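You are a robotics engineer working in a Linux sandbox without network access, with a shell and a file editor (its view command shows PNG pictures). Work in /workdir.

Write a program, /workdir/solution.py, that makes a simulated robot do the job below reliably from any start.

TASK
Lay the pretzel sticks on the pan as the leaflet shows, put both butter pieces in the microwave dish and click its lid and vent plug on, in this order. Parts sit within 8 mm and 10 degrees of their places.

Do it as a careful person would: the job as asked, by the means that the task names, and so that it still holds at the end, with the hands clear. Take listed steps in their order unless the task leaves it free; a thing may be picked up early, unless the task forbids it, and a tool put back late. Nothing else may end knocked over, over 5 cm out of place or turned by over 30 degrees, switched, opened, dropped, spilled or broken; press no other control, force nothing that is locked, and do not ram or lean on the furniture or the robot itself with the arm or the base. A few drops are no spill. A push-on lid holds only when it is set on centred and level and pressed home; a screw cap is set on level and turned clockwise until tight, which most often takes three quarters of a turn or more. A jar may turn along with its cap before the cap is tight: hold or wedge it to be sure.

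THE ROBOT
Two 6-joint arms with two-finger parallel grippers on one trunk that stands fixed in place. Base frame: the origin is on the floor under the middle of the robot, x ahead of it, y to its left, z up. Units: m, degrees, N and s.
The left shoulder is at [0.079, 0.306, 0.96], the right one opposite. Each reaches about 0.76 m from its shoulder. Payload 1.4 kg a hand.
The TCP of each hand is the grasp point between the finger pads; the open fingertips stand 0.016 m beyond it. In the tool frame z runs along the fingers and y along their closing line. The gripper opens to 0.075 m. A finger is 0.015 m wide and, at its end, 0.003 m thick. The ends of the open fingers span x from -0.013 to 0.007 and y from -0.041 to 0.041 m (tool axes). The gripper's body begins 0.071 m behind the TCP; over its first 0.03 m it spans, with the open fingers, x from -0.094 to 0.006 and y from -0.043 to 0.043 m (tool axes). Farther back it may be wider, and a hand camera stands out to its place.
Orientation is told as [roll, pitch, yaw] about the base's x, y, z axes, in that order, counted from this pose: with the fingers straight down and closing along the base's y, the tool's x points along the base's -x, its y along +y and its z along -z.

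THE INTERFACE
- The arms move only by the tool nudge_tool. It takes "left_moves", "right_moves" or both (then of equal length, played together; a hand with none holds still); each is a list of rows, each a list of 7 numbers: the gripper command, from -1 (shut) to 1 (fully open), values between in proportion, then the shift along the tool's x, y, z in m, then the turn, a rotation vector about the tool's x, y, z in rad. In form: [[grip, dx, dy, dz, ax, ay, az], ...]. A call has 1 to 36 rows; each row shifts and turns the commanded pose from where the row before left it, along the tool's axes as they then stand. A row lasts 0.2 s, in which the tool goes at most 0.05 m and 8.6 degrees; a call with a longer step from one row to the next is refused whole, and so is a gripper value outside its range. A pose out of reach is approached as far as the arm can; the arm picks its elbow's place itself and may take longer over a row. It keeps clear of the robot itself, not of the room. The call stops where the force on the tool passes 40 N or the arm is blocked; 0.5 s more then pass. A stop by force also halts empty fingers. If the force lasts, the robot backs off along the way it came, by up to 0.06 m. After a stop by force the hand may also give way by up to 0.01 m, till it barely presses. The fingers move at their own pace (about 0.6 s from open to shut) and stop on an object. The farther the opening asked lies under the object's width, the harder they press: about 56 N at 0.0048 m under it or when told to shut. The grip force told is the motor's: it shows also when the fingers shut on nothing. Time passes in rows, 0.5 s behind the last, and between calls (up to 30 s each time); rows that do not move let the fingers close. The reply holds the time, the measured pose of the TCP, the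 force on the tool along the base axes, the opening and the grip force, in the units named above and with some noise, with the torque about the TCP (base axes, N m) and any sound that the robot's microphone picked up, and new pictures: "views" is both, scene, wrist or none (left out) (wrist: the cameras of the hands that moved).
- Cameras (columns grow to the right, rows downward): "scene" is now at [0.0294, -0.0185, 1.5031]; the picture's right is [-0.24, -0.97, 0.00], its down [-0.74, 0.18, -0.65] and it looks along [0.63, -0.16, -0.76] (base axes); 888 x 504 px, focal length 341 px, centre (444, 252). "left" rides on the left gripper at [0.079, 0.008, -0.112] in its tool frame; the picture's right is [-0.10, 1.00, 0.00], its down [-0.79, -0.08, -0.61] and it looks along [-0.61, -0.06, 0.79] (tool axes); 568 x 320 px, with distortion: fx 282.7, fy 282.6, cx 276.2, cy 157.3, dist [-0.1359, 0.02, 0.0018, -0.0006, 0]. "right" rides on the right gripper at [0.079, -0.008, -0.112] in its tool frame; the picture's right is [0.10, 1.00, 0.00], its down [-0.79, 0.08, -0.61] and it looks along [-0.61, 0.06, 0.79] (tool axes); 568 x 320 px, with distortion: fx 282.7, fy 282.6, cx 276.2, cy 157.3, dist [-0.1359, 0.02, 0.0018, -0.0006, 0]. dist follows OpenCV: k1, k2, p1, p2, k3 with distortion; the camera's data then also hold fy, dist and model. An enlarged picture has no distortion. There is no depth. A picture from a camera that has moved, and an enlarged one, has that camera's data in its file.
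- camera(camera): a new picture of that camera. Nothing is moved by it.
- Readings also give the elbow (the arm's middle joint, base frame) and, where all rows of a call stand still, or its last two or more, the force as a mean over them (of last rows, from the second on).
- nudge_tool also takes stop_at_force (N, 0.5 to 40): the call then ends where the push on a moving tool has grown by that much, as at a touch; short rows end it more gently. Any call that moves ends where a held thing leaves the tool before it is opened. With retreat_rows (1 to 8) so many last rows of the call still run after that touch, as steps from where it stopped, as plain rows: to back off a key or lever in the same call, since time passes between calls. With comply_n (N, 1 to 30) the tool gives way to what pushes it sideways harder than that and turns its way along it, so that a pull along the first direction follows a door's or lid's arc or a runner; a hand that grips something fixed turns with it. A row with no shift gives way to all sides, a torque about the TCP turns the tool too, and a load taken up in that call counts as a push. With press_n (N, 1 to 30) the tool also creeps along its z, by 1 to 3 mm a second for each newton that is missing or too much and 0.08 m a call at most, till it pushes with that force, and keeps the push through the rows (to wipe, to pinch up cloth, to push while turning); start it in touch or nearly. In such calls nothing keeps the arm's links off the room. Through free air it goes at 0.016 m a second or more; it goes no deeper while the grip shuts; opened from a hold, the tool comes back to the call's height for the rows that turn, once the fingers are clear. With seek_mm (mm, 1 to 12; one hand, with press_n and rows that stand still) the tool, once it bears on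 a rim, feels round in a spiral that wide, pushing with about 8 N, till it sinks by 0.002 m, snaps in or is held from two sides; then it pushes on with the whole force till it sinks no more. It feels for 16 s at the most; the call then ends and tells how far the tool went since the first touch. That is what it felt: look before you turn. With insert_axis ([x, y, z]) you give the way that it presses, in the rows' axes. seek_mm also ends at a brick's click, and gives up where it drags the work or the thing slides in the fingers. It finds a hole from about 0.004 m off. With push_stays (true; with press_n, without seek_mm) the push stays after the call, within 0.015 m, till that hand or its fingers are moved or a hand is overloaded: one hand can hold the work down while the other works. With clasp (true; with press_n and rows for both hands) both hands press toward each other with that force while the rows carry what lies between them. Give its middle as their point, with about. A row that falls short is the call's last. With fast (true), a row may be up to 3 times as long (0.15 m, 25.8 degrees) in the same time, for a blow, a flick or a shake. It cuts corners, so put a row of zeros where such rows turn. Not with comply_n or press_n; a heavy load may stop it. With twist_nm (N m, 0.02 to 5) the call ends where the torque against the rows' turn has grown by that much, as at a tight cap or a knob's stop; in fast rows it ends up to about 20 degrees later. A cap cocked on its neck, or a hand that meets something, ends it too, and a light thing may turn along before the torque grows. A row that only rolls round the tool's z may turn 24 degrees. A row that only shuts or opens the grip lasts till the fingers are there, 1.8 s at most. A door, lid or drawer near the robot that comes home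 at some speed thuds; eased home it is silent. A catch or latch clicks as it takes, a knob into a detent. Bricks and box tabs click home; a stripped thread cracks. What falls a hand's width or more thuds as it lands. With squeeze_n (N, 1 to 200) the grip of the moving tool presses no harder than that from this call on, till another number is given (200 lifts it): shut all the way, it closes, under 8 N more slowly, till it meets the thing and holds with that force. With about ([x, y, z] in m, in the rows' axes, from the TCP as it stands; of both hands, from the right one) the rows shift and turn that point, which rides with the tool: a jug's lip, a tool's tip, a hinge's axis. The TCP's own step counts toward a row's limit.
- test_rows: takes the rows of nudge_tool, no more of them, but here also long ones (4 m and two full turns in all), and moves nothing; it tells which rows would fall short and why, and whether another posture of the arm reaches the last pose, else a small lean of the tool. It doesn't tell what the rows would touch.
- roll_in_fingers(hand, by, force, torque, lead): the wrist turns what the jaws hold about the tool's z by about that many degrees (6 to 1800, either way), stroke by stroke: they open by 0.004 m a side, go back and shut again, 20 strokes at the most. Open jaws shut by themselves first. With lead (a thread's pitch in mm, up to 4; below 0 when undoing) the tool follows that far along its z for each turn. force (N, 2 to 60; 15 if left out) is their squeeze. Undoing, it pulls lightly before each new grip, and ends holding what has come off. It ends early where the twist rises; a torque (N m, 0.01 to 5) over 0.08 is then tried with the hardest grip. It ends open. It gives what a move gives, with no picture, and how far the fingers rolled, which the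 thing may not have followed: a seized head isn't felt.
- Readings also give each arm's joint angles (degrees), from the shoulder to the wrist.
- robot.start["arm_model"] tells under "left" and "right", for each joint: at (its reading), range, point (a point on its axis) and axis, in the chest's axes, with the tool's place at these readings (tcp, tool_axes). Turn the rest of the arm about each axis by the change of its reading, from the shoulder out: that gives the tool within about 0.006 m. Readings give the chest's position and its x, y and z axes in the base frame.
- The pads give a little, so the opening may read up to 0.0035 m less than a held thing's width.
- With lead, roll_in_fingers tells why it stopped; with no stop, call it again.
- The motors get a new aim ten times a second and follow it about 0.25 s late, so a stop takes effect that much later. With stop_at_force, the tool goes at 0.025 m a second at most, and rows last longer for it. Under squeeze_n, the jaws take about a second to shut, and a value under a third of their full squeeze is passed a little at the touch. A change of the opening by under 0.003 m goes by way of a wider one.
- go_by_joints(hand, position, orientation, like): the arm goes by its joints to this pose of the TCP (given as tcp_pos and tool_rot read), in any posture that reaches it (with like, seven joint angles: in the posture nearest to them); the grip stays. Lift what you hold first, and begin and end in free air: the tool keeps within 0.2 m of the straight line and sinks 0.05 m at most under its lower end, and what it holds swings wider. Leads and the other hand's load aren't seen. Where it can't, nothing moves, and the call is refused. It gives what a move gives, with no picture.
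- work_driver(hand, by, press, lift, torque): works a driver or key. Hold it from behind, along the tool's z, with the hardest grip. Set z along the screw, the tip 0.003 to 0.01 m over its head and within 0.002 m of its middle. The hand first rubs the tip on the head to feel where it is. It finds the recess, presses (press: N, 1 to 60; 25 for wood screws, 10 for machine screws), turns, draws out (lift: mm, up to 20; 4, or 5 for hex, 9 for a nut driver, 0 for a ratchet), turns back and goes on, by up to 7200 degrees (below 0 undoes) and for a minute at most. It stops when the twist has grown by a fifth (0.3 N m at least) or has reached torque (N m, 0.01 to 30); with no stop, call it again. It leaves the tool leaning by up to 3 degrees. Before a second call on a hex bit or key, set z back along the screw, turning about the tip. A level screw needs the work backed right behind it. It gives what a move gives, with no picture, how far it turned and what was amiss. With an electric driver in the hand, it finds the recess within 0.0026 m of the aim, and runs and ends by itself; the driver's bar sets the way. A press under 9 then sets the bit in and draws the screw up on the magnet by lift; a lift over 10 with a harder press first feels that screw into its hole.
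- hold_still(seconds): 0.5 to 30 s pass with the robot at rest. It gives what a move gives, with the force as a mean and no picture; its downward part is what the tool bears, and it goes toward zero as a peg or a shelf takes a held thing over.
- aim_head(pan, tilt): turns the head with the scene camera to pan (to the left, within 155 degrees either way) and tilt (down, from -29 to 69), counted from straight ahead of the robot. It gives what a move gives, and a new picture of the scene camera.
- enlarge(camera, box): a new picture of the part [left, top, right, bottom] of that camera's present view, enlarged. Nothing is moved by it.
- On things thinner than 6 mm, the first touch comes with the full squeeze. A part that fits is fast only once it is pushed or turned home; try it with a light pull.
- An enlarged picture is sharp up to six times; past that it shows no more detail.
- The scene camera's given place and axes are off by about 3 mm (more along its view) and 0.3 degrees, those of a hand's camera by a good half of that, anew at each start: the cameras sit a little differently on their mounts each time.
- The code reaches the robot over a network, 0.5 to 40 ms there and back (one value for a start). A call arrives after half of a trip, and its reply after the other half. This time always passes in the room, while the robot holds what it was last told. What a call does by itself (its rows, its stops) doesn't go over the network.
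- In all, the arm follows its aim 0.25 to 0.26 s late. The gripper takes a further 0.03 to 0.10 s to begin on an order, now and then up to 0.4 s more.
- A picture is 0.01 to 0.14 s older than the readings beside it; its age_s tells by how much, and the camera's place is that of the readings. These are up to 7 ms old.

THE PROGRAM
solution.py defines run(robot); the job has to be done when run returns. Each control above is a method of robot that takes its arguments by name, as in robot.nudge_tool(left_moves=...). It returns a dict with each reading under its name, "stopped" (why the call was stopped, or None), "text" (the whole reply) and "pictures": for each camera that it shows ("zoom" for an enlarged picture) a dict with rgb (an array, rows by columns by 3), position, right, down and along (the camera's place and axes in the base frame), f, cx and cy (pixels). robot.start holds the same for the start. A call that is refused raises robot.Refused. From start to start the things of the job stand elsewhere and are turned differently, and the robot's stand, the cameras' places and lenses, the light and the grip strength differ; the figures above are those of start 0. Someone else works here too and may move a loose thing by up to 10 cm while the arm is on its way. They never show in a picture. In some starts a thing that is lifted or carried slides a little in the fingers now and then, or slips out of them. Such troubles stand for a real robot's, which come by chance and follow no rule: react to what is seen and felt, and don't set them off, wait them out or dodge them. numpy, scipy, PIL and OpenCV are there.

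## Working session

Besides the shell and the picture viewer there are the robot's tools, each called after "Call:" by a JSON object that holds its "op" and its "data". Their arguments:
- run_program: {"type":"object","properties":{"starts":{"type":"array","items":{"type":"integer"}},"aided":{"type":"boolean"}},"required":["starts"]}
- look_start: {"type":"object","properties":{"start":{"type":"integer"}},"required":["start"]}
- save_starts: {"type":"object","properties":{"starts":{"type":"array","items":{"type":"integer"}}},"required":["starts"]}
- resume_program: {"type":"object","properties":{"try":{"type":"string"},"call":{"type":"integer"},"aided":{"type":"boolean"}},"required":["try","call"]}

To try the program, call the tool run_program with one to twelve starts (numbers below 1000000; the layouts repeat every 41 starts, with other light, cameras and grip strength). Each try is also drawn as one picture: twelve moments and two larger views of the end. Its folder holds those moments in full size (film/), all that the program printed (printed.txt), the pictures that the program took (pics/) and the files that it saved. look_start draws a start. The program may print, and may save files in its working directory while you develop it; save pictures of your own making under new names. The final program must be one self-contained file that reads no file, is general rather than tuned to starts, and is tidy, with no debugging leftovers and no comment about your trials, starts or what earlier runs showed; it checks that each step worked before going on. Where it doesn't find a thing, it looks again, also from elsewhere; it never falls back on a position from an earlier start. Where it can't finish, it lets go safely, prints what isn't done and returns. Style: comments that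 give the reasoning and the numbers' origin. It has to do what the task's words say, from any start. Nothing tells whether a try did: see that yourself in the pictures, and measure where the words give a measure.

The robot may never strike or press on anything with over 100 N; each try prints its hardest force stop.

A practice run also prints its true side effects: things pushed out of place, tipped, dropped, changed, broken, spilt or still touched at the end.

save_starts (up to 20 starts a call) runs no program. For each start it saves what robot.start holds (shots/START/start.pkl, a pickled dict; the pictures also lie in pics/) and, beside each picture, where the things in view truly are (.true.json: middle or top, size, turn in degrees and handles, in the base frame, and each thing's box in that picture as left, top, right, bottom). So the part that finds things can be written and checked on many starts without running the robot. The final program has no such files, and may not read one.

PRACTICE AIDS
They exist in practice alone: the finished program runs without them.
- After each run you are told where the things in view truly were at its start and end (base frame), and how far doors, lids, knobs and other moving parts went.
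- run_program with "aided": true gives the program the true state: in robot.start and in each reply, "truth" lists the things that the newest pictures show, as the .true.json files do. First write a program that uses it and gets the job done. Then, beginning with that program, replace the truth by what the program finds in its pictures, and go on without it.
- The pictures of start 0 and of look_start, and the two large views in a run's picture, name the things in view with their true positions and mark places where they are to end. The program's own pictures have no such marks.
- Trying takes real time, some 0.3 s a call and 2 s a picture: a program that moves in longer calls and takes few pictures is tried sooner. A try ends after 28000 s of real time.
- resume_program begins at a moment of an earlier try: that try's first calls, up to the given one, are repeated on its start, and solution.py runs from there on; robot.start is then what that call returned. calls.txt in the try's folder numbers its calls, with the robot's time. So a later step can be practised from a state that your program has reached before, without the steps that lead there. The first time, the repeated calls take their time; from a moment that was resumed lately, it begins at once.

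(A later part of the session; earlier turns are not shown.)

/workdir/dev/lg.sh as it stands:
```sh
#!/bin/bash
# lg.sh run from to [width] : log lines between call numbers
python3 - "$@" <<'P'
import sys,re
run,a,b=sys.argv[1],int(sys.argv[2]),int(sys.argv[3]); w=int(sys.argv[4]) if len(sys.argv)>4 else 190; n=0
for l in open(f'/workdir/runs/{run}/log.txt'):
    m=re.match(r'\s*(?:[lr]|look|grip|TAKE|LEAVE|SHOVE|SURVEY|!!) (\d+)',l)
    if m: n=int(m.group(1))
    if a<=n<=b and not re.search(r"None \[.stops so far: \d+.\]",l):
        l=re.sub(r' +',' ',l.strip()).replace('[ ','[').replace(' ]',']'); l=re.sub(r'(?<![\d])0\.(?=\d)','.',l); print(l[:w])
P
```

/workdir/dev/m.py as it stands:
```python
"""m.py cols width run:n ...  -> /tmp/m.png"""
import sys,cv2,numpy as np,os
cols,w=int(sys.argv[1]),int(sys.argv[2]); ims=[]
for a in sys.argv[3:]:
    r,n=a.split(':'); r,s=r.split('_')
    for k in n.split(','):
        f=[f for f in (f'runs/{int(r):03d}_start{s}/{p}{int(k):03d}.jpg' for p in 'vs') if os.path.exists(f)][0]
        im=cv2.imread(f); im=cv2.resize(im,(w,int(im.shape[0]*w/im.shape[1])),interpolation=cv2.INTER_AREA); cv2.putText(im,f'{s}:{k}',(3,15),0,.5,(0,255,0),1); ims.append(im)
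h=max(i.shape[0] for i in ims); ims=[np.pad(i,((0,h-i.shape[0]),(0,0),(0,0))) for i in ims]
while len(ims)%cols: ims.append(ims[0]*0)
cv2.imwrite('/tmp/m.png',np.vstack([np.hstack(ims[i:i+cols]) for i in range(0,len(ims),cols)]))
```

View /tmp/m.png

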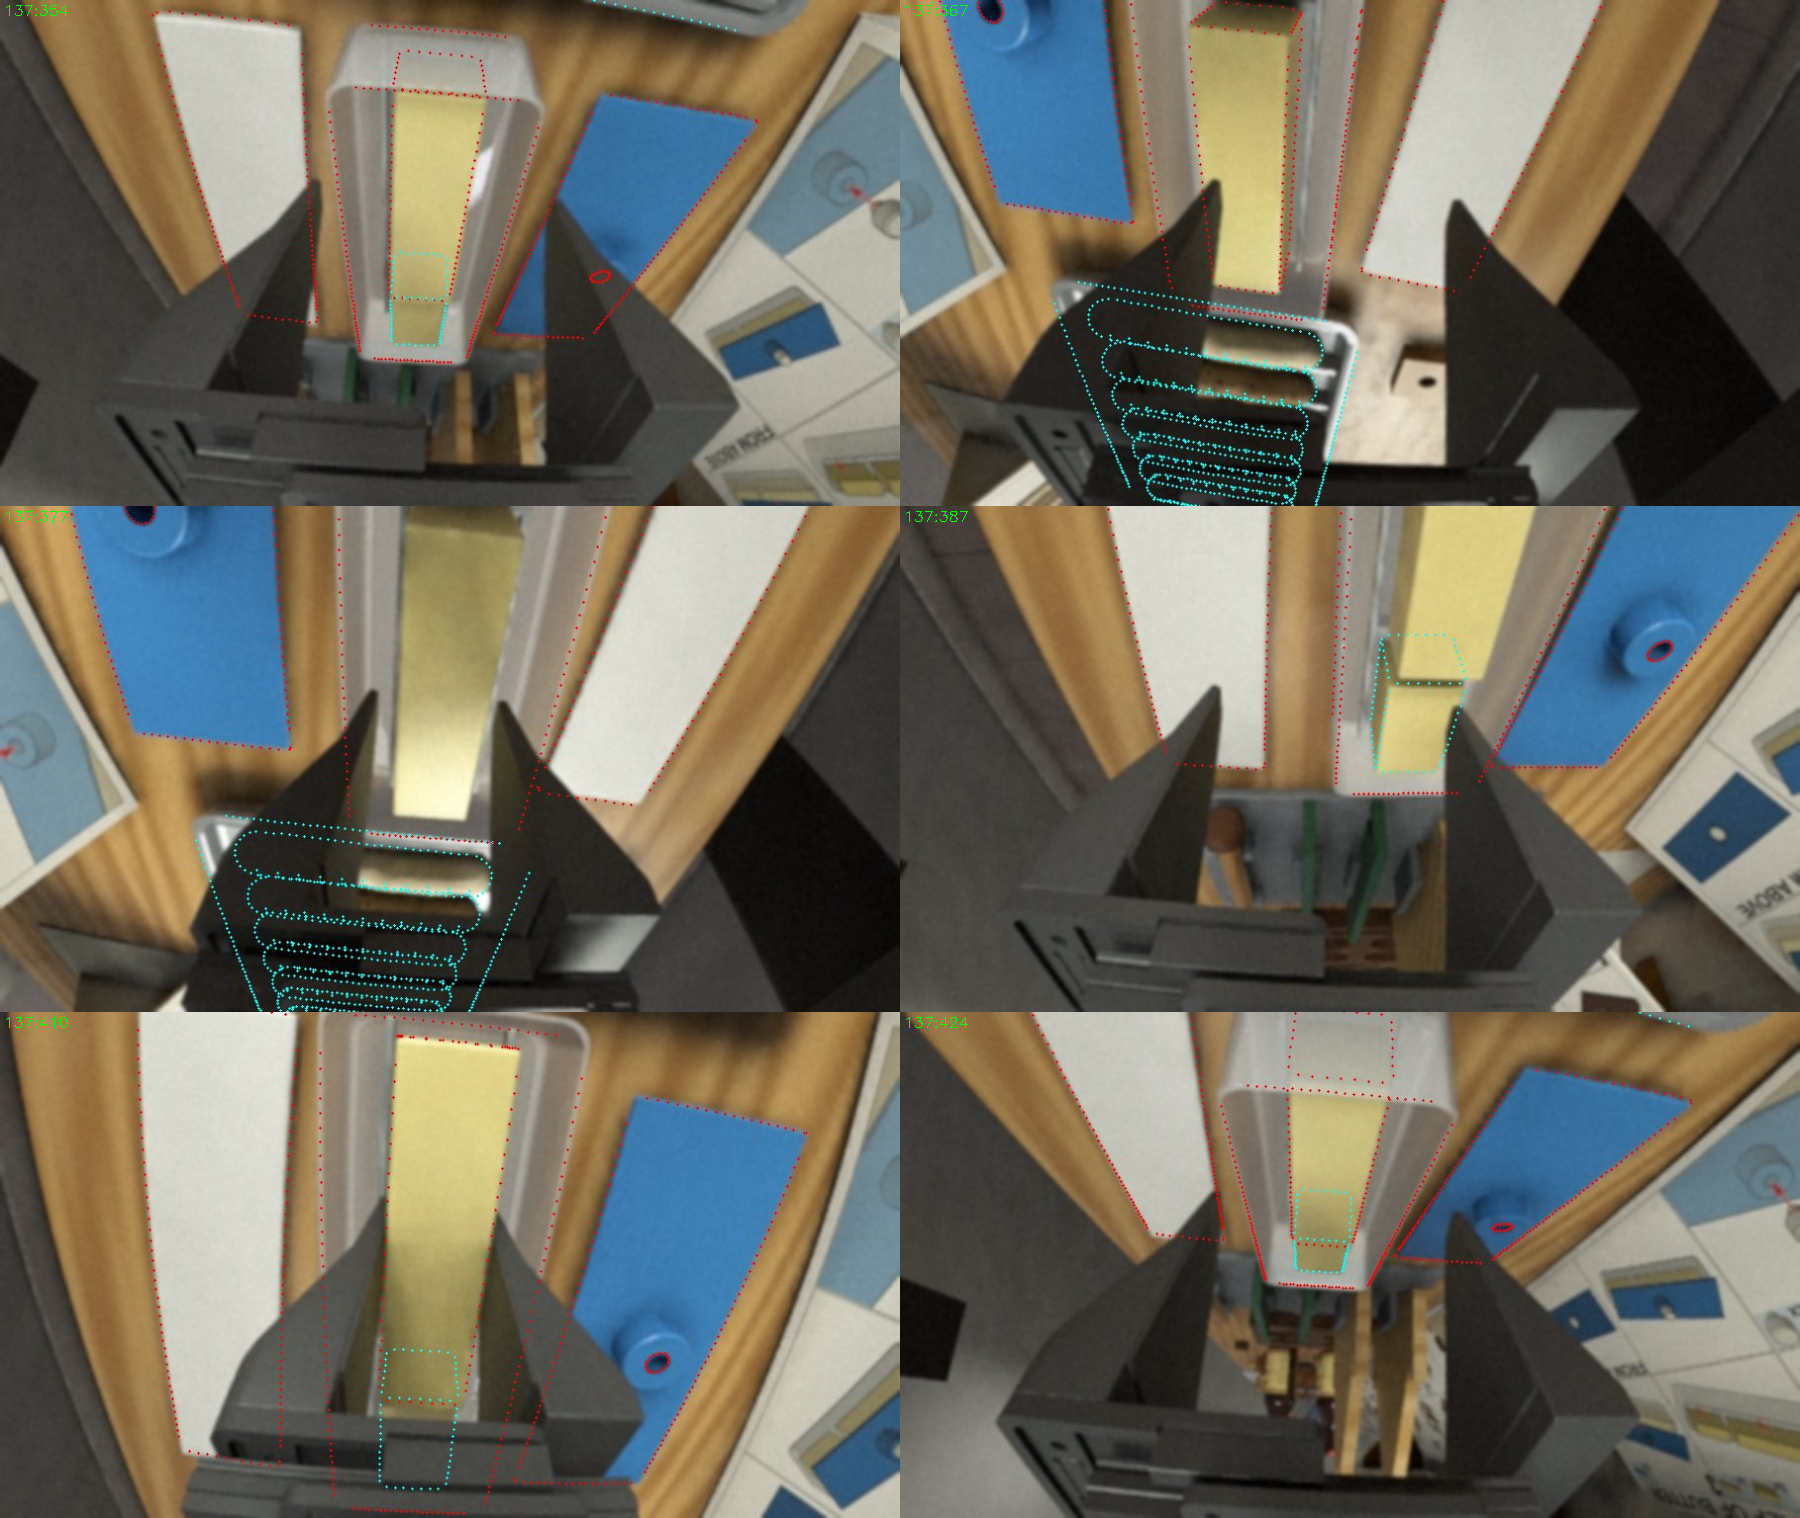

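```bash
cd /workdir && for s in 123 148; do echo "=== $s"; grep -E "^(TAKE|LEAVE|SHOVE|SETBACK|SOUND|END)" runs/034_start$s/log.txt | sed -e 's/0\.\([0-9]\)/.\1/g' -e 's/; the commanded.*//' -e 's/ .000 .015 y90 t0//' -e 's/ stick//' | cut -c1-150 | head -48; done
```

```text
=== 123
TAKE 36 salted (.378 -.072 .736 y97 t0) right cost 8.0 grasp (-.004 .000 .010 p10 y0 r0) to pan (-.123) t=268
LEAVE 48 salted pan (-.123) pivot -1
SETBACK the right arm stopped in row 8 (right hand): the held thing left the tool
TAKE 56 salted (.380 -.075 .736 y99 t0) right cost 9.0 grasp (-.006 .000 .009 p30 y0 r0) to pan (-.123) t=424
LEAVE 69 salted pan (-.123) pivot 2
TAKE 83 salted (.462 .417 .751 y13 t1) left cost 15.4 grasp (-.006 .000 .008 p40 y0 r0) to pan (-.041) t=547
SETBACK the salted has left the fingers
TAKE 99 salted (.533 .108 .750 y-0 t0) right cost 9.8 grasp (-.006 .000 .009 p35 y0 r0) to pan (-.041) t=670
SETBACK the fingers missed the salted
TAKE 118 salted (.532 .358 .751 y-0 t0) left cost 15.4 grasp (-.006 .000 .008 p40 y0 r0) to pan (-.041) t=815
LEAVE 130 salted pan (-.041) pivot -1
TAKE 153 salted (.531 .264 .751 y-1 t0) left cost 9.5 grasp (-.006 .000 .009 p35 y0 r0) to pan (.041) t=1028
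LEAVE 164 salted pan (.041) pivot 0
SETBACK the left arm stopped in row 1 (left hand): the held thing left the tool
TAKE 181 salted (.529 -.049 .741 y178 t0) right cost 19.0 grasp (-.005 .000 .010 p15 y0 r0) to pan (.041) t=1275
TAKE 189 salted (.592 .352 .750 y91 t0) left cost 1.8 grasp (-.005 .000 .010 p25 y0 r0) to pan (.123) t=1375
SETBACK the salted is not where it was expected
TAKE 199 salted (.593 .354 .750 y90 t0) left cost 11.5 grasp (-.005 .000 .010 p20 y0 r0) to pan (.123) t=1493
SETBACK the fingers missed the salted
TAKE 216 salted (.533 .110 .750 y0 t0) left cost 9.3 grasp (-.005 .000 .010 p20 y0 r0) to pan (.123) t=1619
SETBACK the fingers missed the salted
TAKE 249 salted (.550 .100 .750 y-2 t1) left cost 9.4 grasp (-.005 .000 .010 p25 y0 r0) to pan (.123) t=1838
SOUND salted (.550 .100 .750 y-2 t1) -> (.563 .110 .738 y1 t3)
SETBACK from near, the grip planned for the salted looks poor
SHOVE 256 salted (.563 .110 .738 y1 t3) left cost 8.8 (.649 .112 .746 p40 y1 r0) by [-20.   -.5   0. ]
SETBACK the salted is not where it was expected
TAKE 295 salted (.503 .106 .750 y171 t0) left cost 8.7 grasp (-.005 .000 .010 p25 y0 r0) to pan (.123) t=2247
SOUND salted (.503 .106 .750 y171 t0) -> (.511 .110 .737 y180 t1)
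SETBACK from near, the grip planned for the salted looks poor
SHOVE 302 salted (.511 .110 .737 y-180 t1) left cost 12.2 (.589 .110 .758 p30 y0 r0) by [-20.  -0.  -0.]
SETBACK the salted is not where it was expected
TAKE 339 salted (.551 .100 .750 y-1 t1) left cost 9.5 grasp (-.005 .000 .010 p25 y0 r0) to pan (.123) t=2530
SETBACK the fingers missed the salted
END calls 372 t=2677 cpu 512
=== 148
TAKE 36 salted (.257 .200 .736 y78 t0) right cost 8.1 grasp (-.005 .000 .010 p20 y0 r0) to pan (-.123) t=311
LEAVE 49 salted pan (-.123) pivot 2
TAKE 65 salted (.417 .445 .751 y2 t0) left cost 8.3 grasp (-.005 .000 .010 p25 y0 r0) to pan (-.041) t=507
LEAVE 77 salted pan (-.041) pivot 1
TAKE 95 salted (.424 .395 .750 y0 t0) left cost 8.0 grasp (-.005 .000 .010 p15 y0 r0) to pan (.041) t=692
LEAVE 108 salted pan (.041) pivot -0
TAKE 124 salted (.422 .208 .751 y3 t0) left cost 8.5 grasp (-.004 .000 .010 p10 y0 r0) to pan (.123) t=862
LEAVE 135 salted pan (.123) pivot 0
TAKE 149 rye (.425 .254 .751 y1 t0) left cost 9.1 grasp (-.006 .000 .009 p35 y0 r0) to pan (-.082) t=1136
LEAVE 161 rye pan (-.082) pivot 2
TAKE 178 rye (.416 .349 .751 y3 t0) left cost 7.8 grasp (-.005 .000 .010 p15 y0 r0) to pan (.000) t=1395
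SETBACK the left arm stopped in row 9 (left hand): the held thing left the tool
TAKE 194 rye (.415 .348 .751 y3 t0) left cost 9.2 grasp (-.006 .000 .009 p35 y0 r0) to pan (.000) t=1642
SETBACK the fingers missed the rye
TAKE 212 rye (.418 .348 .750 y-3 t0) left cost 1.7 grasp (-.004 .000 .010 p10 y0 r0) to pan (.000) t=1853
SETBACK the fingers missed the rye
TAKE 228 rye (.415 .349 .750 y-3 t0) left cost 12.1 grasp (-.006 .000 .009 p30 y0 r0) to pan (.000) t=2054
SETBACK the fingers missed the rye
SHOVE 245 rye (.311 .368 .736 y91 t0) left cost 11.0 (.333 .368 .758 p10 y1 r-0) by [-35.   -.4   0. ]
TAKE 264 rye (.287 .368 .737 y92 t1) left cost 7.9 grasp (-.005 .000 .010 p15 y0 r0) to pan (.000) t=2441
LEAVE 275 rye pan (.000) pivot 2
TAKE 289 rye (.415 .349 .750 y2 t0) left cost 1.0 grasp (-.003 .000 .009 p-5 y0 r0) to pan (.082) t=2551
SOUND rye (.415 .349 .750 y2 t0) -> (.421 .353 .736 y3 t1)
SETBACK from near, the grip planned for the rye looks poor
SHOVE 296 rye (.421 .353 .736 y3 t1) left cost 11.8 (.422 .331 .757 p10 y-87 r-0) by [-1.6 35.   0. ]
SOUND rye (.421 .353 .736 y3 t1) -> (.415 .350 .749 y4 t1)
SETBACK from near, the rye lies otherwise than planned for
TAKE 303 rye (.415 .350 .749 y4 t1) left cost 1.5 grasp (-.003 .000 .009 p-5 y0 r0) to pan (.082) t=2694
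SOUND rye (.415 .350 .749 y4 t1) -> (.421 .353 .736 y3 t1)
SETBACK from near, the grip planned for the rye looks poor
SHOVE 310 rye (.421 .353 .736 y3 t0) left cost 11.9 (.423 .331 .757 p10 y-87 r-0) by [-2.  34.9  0. ]
SOUND rye (.421 .353 .736 y3 t0) -> (.415 .347 .746 y2 t1)
SETBACK from near, the rye lies otherwise than planned for
TAKE 317 rye (.415 .347 .746 y2 t2) left cost 11.7 grasp (-.003 .000 .009 p-5 y0 r0) to pan (.082) t=2847
SETBACK the fingers missed the rye
SETBACK no rye is to be seen
TAKE 348 rye (.418 .347 .750 y-3 t0) left cost 13.1 grasp (-.003 .000 .009 p-5 y0 r0) to pan (.082) t=2950
SETBACK the rye is not where it was expected
TAKE 358 rye (.415 .348 .750 y-3 t0) left cost 14.2 grasp (-.019 .000 .010 p10 y0 r0) to pan (.082) t=2994
END calls 359 t=3012 cpu 677
```

```bash
cd /workdir && dev/lg.sh 034_start148 178 228 190; python3 dev/m.py 3 640 34_148:180,183,196,199,207,214,217,223,230
```

```text
SURVEY 178 15
TAKE 178 rye stick (.416 .349 .751 y3 t0) left cost 7.8 grasp (-.005 .000 .010 p15 y0 r0) to pan (.000 .000 .015 y90 t0) t=1395
l 179 n14 (.371 .347 .805 p15 y3 r-0) miss [-1.3 2.2 -.6 .3 .2 .2] F [-.6 0. 2.] gap 74.5
look 180 d [.5 0. .4 -0. -.1 -0.] | Pan 22/.81/1.3, DB 103/.94/1.0, RS 76/.44/1.4
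grip 181 (.0445,) {} gap 43.7 .0
l 182 n3 (.411 .348 .786 p15 y3 r-0) miss [-1.1 -1.1 -1.3 -0. .4 -0.] F [-3.7 .4 .5] gap 43.7
look 183 d [-.5 0. -.1 -0. .1 0.] | DB 73/.89/1.7, RS 65/.46/.4
l 184 n1 (.411 .348 .783 p15 y3 r-0) miss [.5 -.5 -0. 0. .1 -0.] F [-.9 -.8 1.5] gap 43.7
l 185 n4 (.411 .348 .769 p15 y3 r-0) miss [.5 -.4 -.4 -0. 0. -.1] F [.7 -.8 -.2] gap 43.7
l 186 n2 (.411 .348 .760 p15 y3 r-0) miss [1.3 -.3 .5 -0. -.1 -.1] F [.6 -.4 1.6] gap 43.7
!! 187 stopped in row 9 (left hand): the held thing left the tool; the commanded pose is now the measured one ['stopped in row 9 (left hand): the held thing left the tool; the commanded pose
SETBACK the left arm stopped in row 9 (left hand): the held thing left the tool; the commanded pose is now the measured one
grip 187 (.02, 2) {'squeeze_n': 2.0} gap 20.4 .2
grip 189 (.030400000000000003,) {} gap 30.4 .0
l 191 n7 (.411 .347 .820 p15 y3 r0) miss [1.4 .4 1.2 .2 -.5 .1] F [.3 -.4 -1.8] gap 30.4
l 192 n14 (.200 .500 .980 p10 y25 r0) miss [-.7 -1.5 2.4 .6 -.5 -.2] F [-.1 -.7 -1.5] gap 30.4
SURVEY 194 15
TAKE 194 rye stick (.415 .348 .751 y3 t0) left cost 9.2 grasp (-.006 .000 .009 p35 y0 r0) to pan (.000 .000 .015 y90 t0) t=1642
l 195 n14 (.369 .346 .805 p35 y3 r-0) miss [-.7 .8 .2 -.1 .2 .3] F [-.5 .2 1.1] gap 75.0
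look 196 d [-.7 -1.1 -.6 -.1 .1 -.1] | ~DB 99/.81/4.9, RS 76/.29/3.3
grip 197 (.0445,) {} gap 45.0 .1
l 198 n4 (.409 .348 .786 p35 y3 r-0) miss [1.8 1.2 1.6 .3 -.6 0.] F [-1.9 -.4 1.1] gap 45.0
look 199 d [-.5 -.2 -0. 0. .1 -0.] | DB 75/.62/4.8, RS 64/.33/1.8
l 200 n2 (.410 .348 .783 p35 y3 r-0) miss [2.2 .3 1.2 .1 -.6 -0.] F [-.1 .4 1.] gap 45.0
l 201 n1 (.410 .348 .783 p35 y3 r-0) miss [1.3 .3 1.1 .1 -.1 -.1] F [-1.3 -.4 -.2] gap 45.0
l 202 n4 (.410 .348 .769 p35 y3 r-0) miss [-2.9 -.2 -.8 0. .5 -.1] F [.3 .7 1.] gap 45.0
l 203 n2 (.410 .348 .760 p35 y3 r-0) miss [-1.4 -.1 -1.4 -0. .4 -0.] F [-1. -.1 2.1] gap 45.0
grip 204 (.02, 2) {'squeeze_n': 2.0} gap 19.9 .3
grip 205 (.0445,) {} gap 43.9 .1
l 206 n3 (.408 .349 .784 p35 y3 r-0) miss [1. .4 -.4 0. 0. -0.] F [-.1 .4 -1.6] gap 43.9
look 207 d [-.4 .1 -.1 0. .1 -0.] | DB 77/.60/3.0, xRS 66/.30/2.6
SETBACK the fingers missed the rye stick
l 209 n5 (.409 .349 .824 p35 y3 r0) miss [-0. -.2 .2 -.1 -0. -0.] F [.1 .2 -1.6] gap 43.9
l 210 n12 (.200 .500 .980 p10 y25 r0) miss [.6 -.9 -.7 -.1 -0. .1] F [.2 -2.8 -1.5] gap 43.9
SURVEY 212 15 rye stick (.418 .348 .750 y-3 t0) s.06
TAKE 212 rye stick (.418 .348 .750 y-3 t0) left cost 10.7 grasp (-.004 .000 .010 p10 y0 r0) to pan (.000 .000 .015 y90 t0) t=1853
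l 213 n14 (.374 .351 .805 p10 y-3 r-0) miss [-1.1 2.1 .5 -0. -.3 .1] F [-.3 .7 1.] gap 75.0
look 214 d [1.1 .1 .4 -0. -.2 -.1] | Pan 42/.86/1.4, DB 112/.93/2.0, RS 76/.21/3.0
grip 215 (.0445,) {} gap 45.1 .2
l 216 n3 (.413 .348 .786 p10 y-1 r0) miss [-1.4 -.6 -1.3 -.2 -.1 -.2] F [-3.4 1.1 .2] gap 45.1
look 217 d [-.1 -0. 0. 0. 0. -.1] | DB 73/.90/.9, RS 66/.21/.9
l 218 n4 (.413 .348 .769 p10 y-1 r0) miss [-.3 .5 -.8 .2 .2 .2] F [-1.7 -.3 1.4] gap 45.1
l 219 n2 (.413 .348 .760 p10 y-1 r0) miss [.5 .1 .3 -.1 .1 -.1] F [.5 -.3 1.9] gap 45.1
grip 220 (.02, 2) {'squeeze_n': 2.0} gap 19.5 .7
grip 221 (.0445,) {} gap 44.5 .1
l 222 n3 (.413 .348 .785 p10 y-1 r-0) miss [1.5 .2 -1.7 -0. -0. .1] F [-.2 .5 -1.5] gap 44.5
look 223 d [-.1 -.1 .1 -0. 0. -.1] | DB 70/.89/.8, xRS 65/.19/.7
SETBACK the fingers missed the rye stick
l 225 n5 (.414 .348 .824 p10 y-1 r-0) miss [.3 0. .1 -0. .1 0.] F [-1. .1 -1.8] gap 44.5
l 226 n12 (.200 .500 .980 p10 y25 r0) miss [-.9 -1.2 0. .3 0. -0.] F [.3 -1. -1.] gap 44.5
SURVEY 228 15 rye stick (.415 .349 .750 y-3 t0) s.04
TAKE 228 rye stick (.415 .349 .750 y-3 t0) left cost 12.1 grasp (-.006 .000 .009 p30 y0 r0) to pan (.000 .000 .015 y90 t0) t=2054
```

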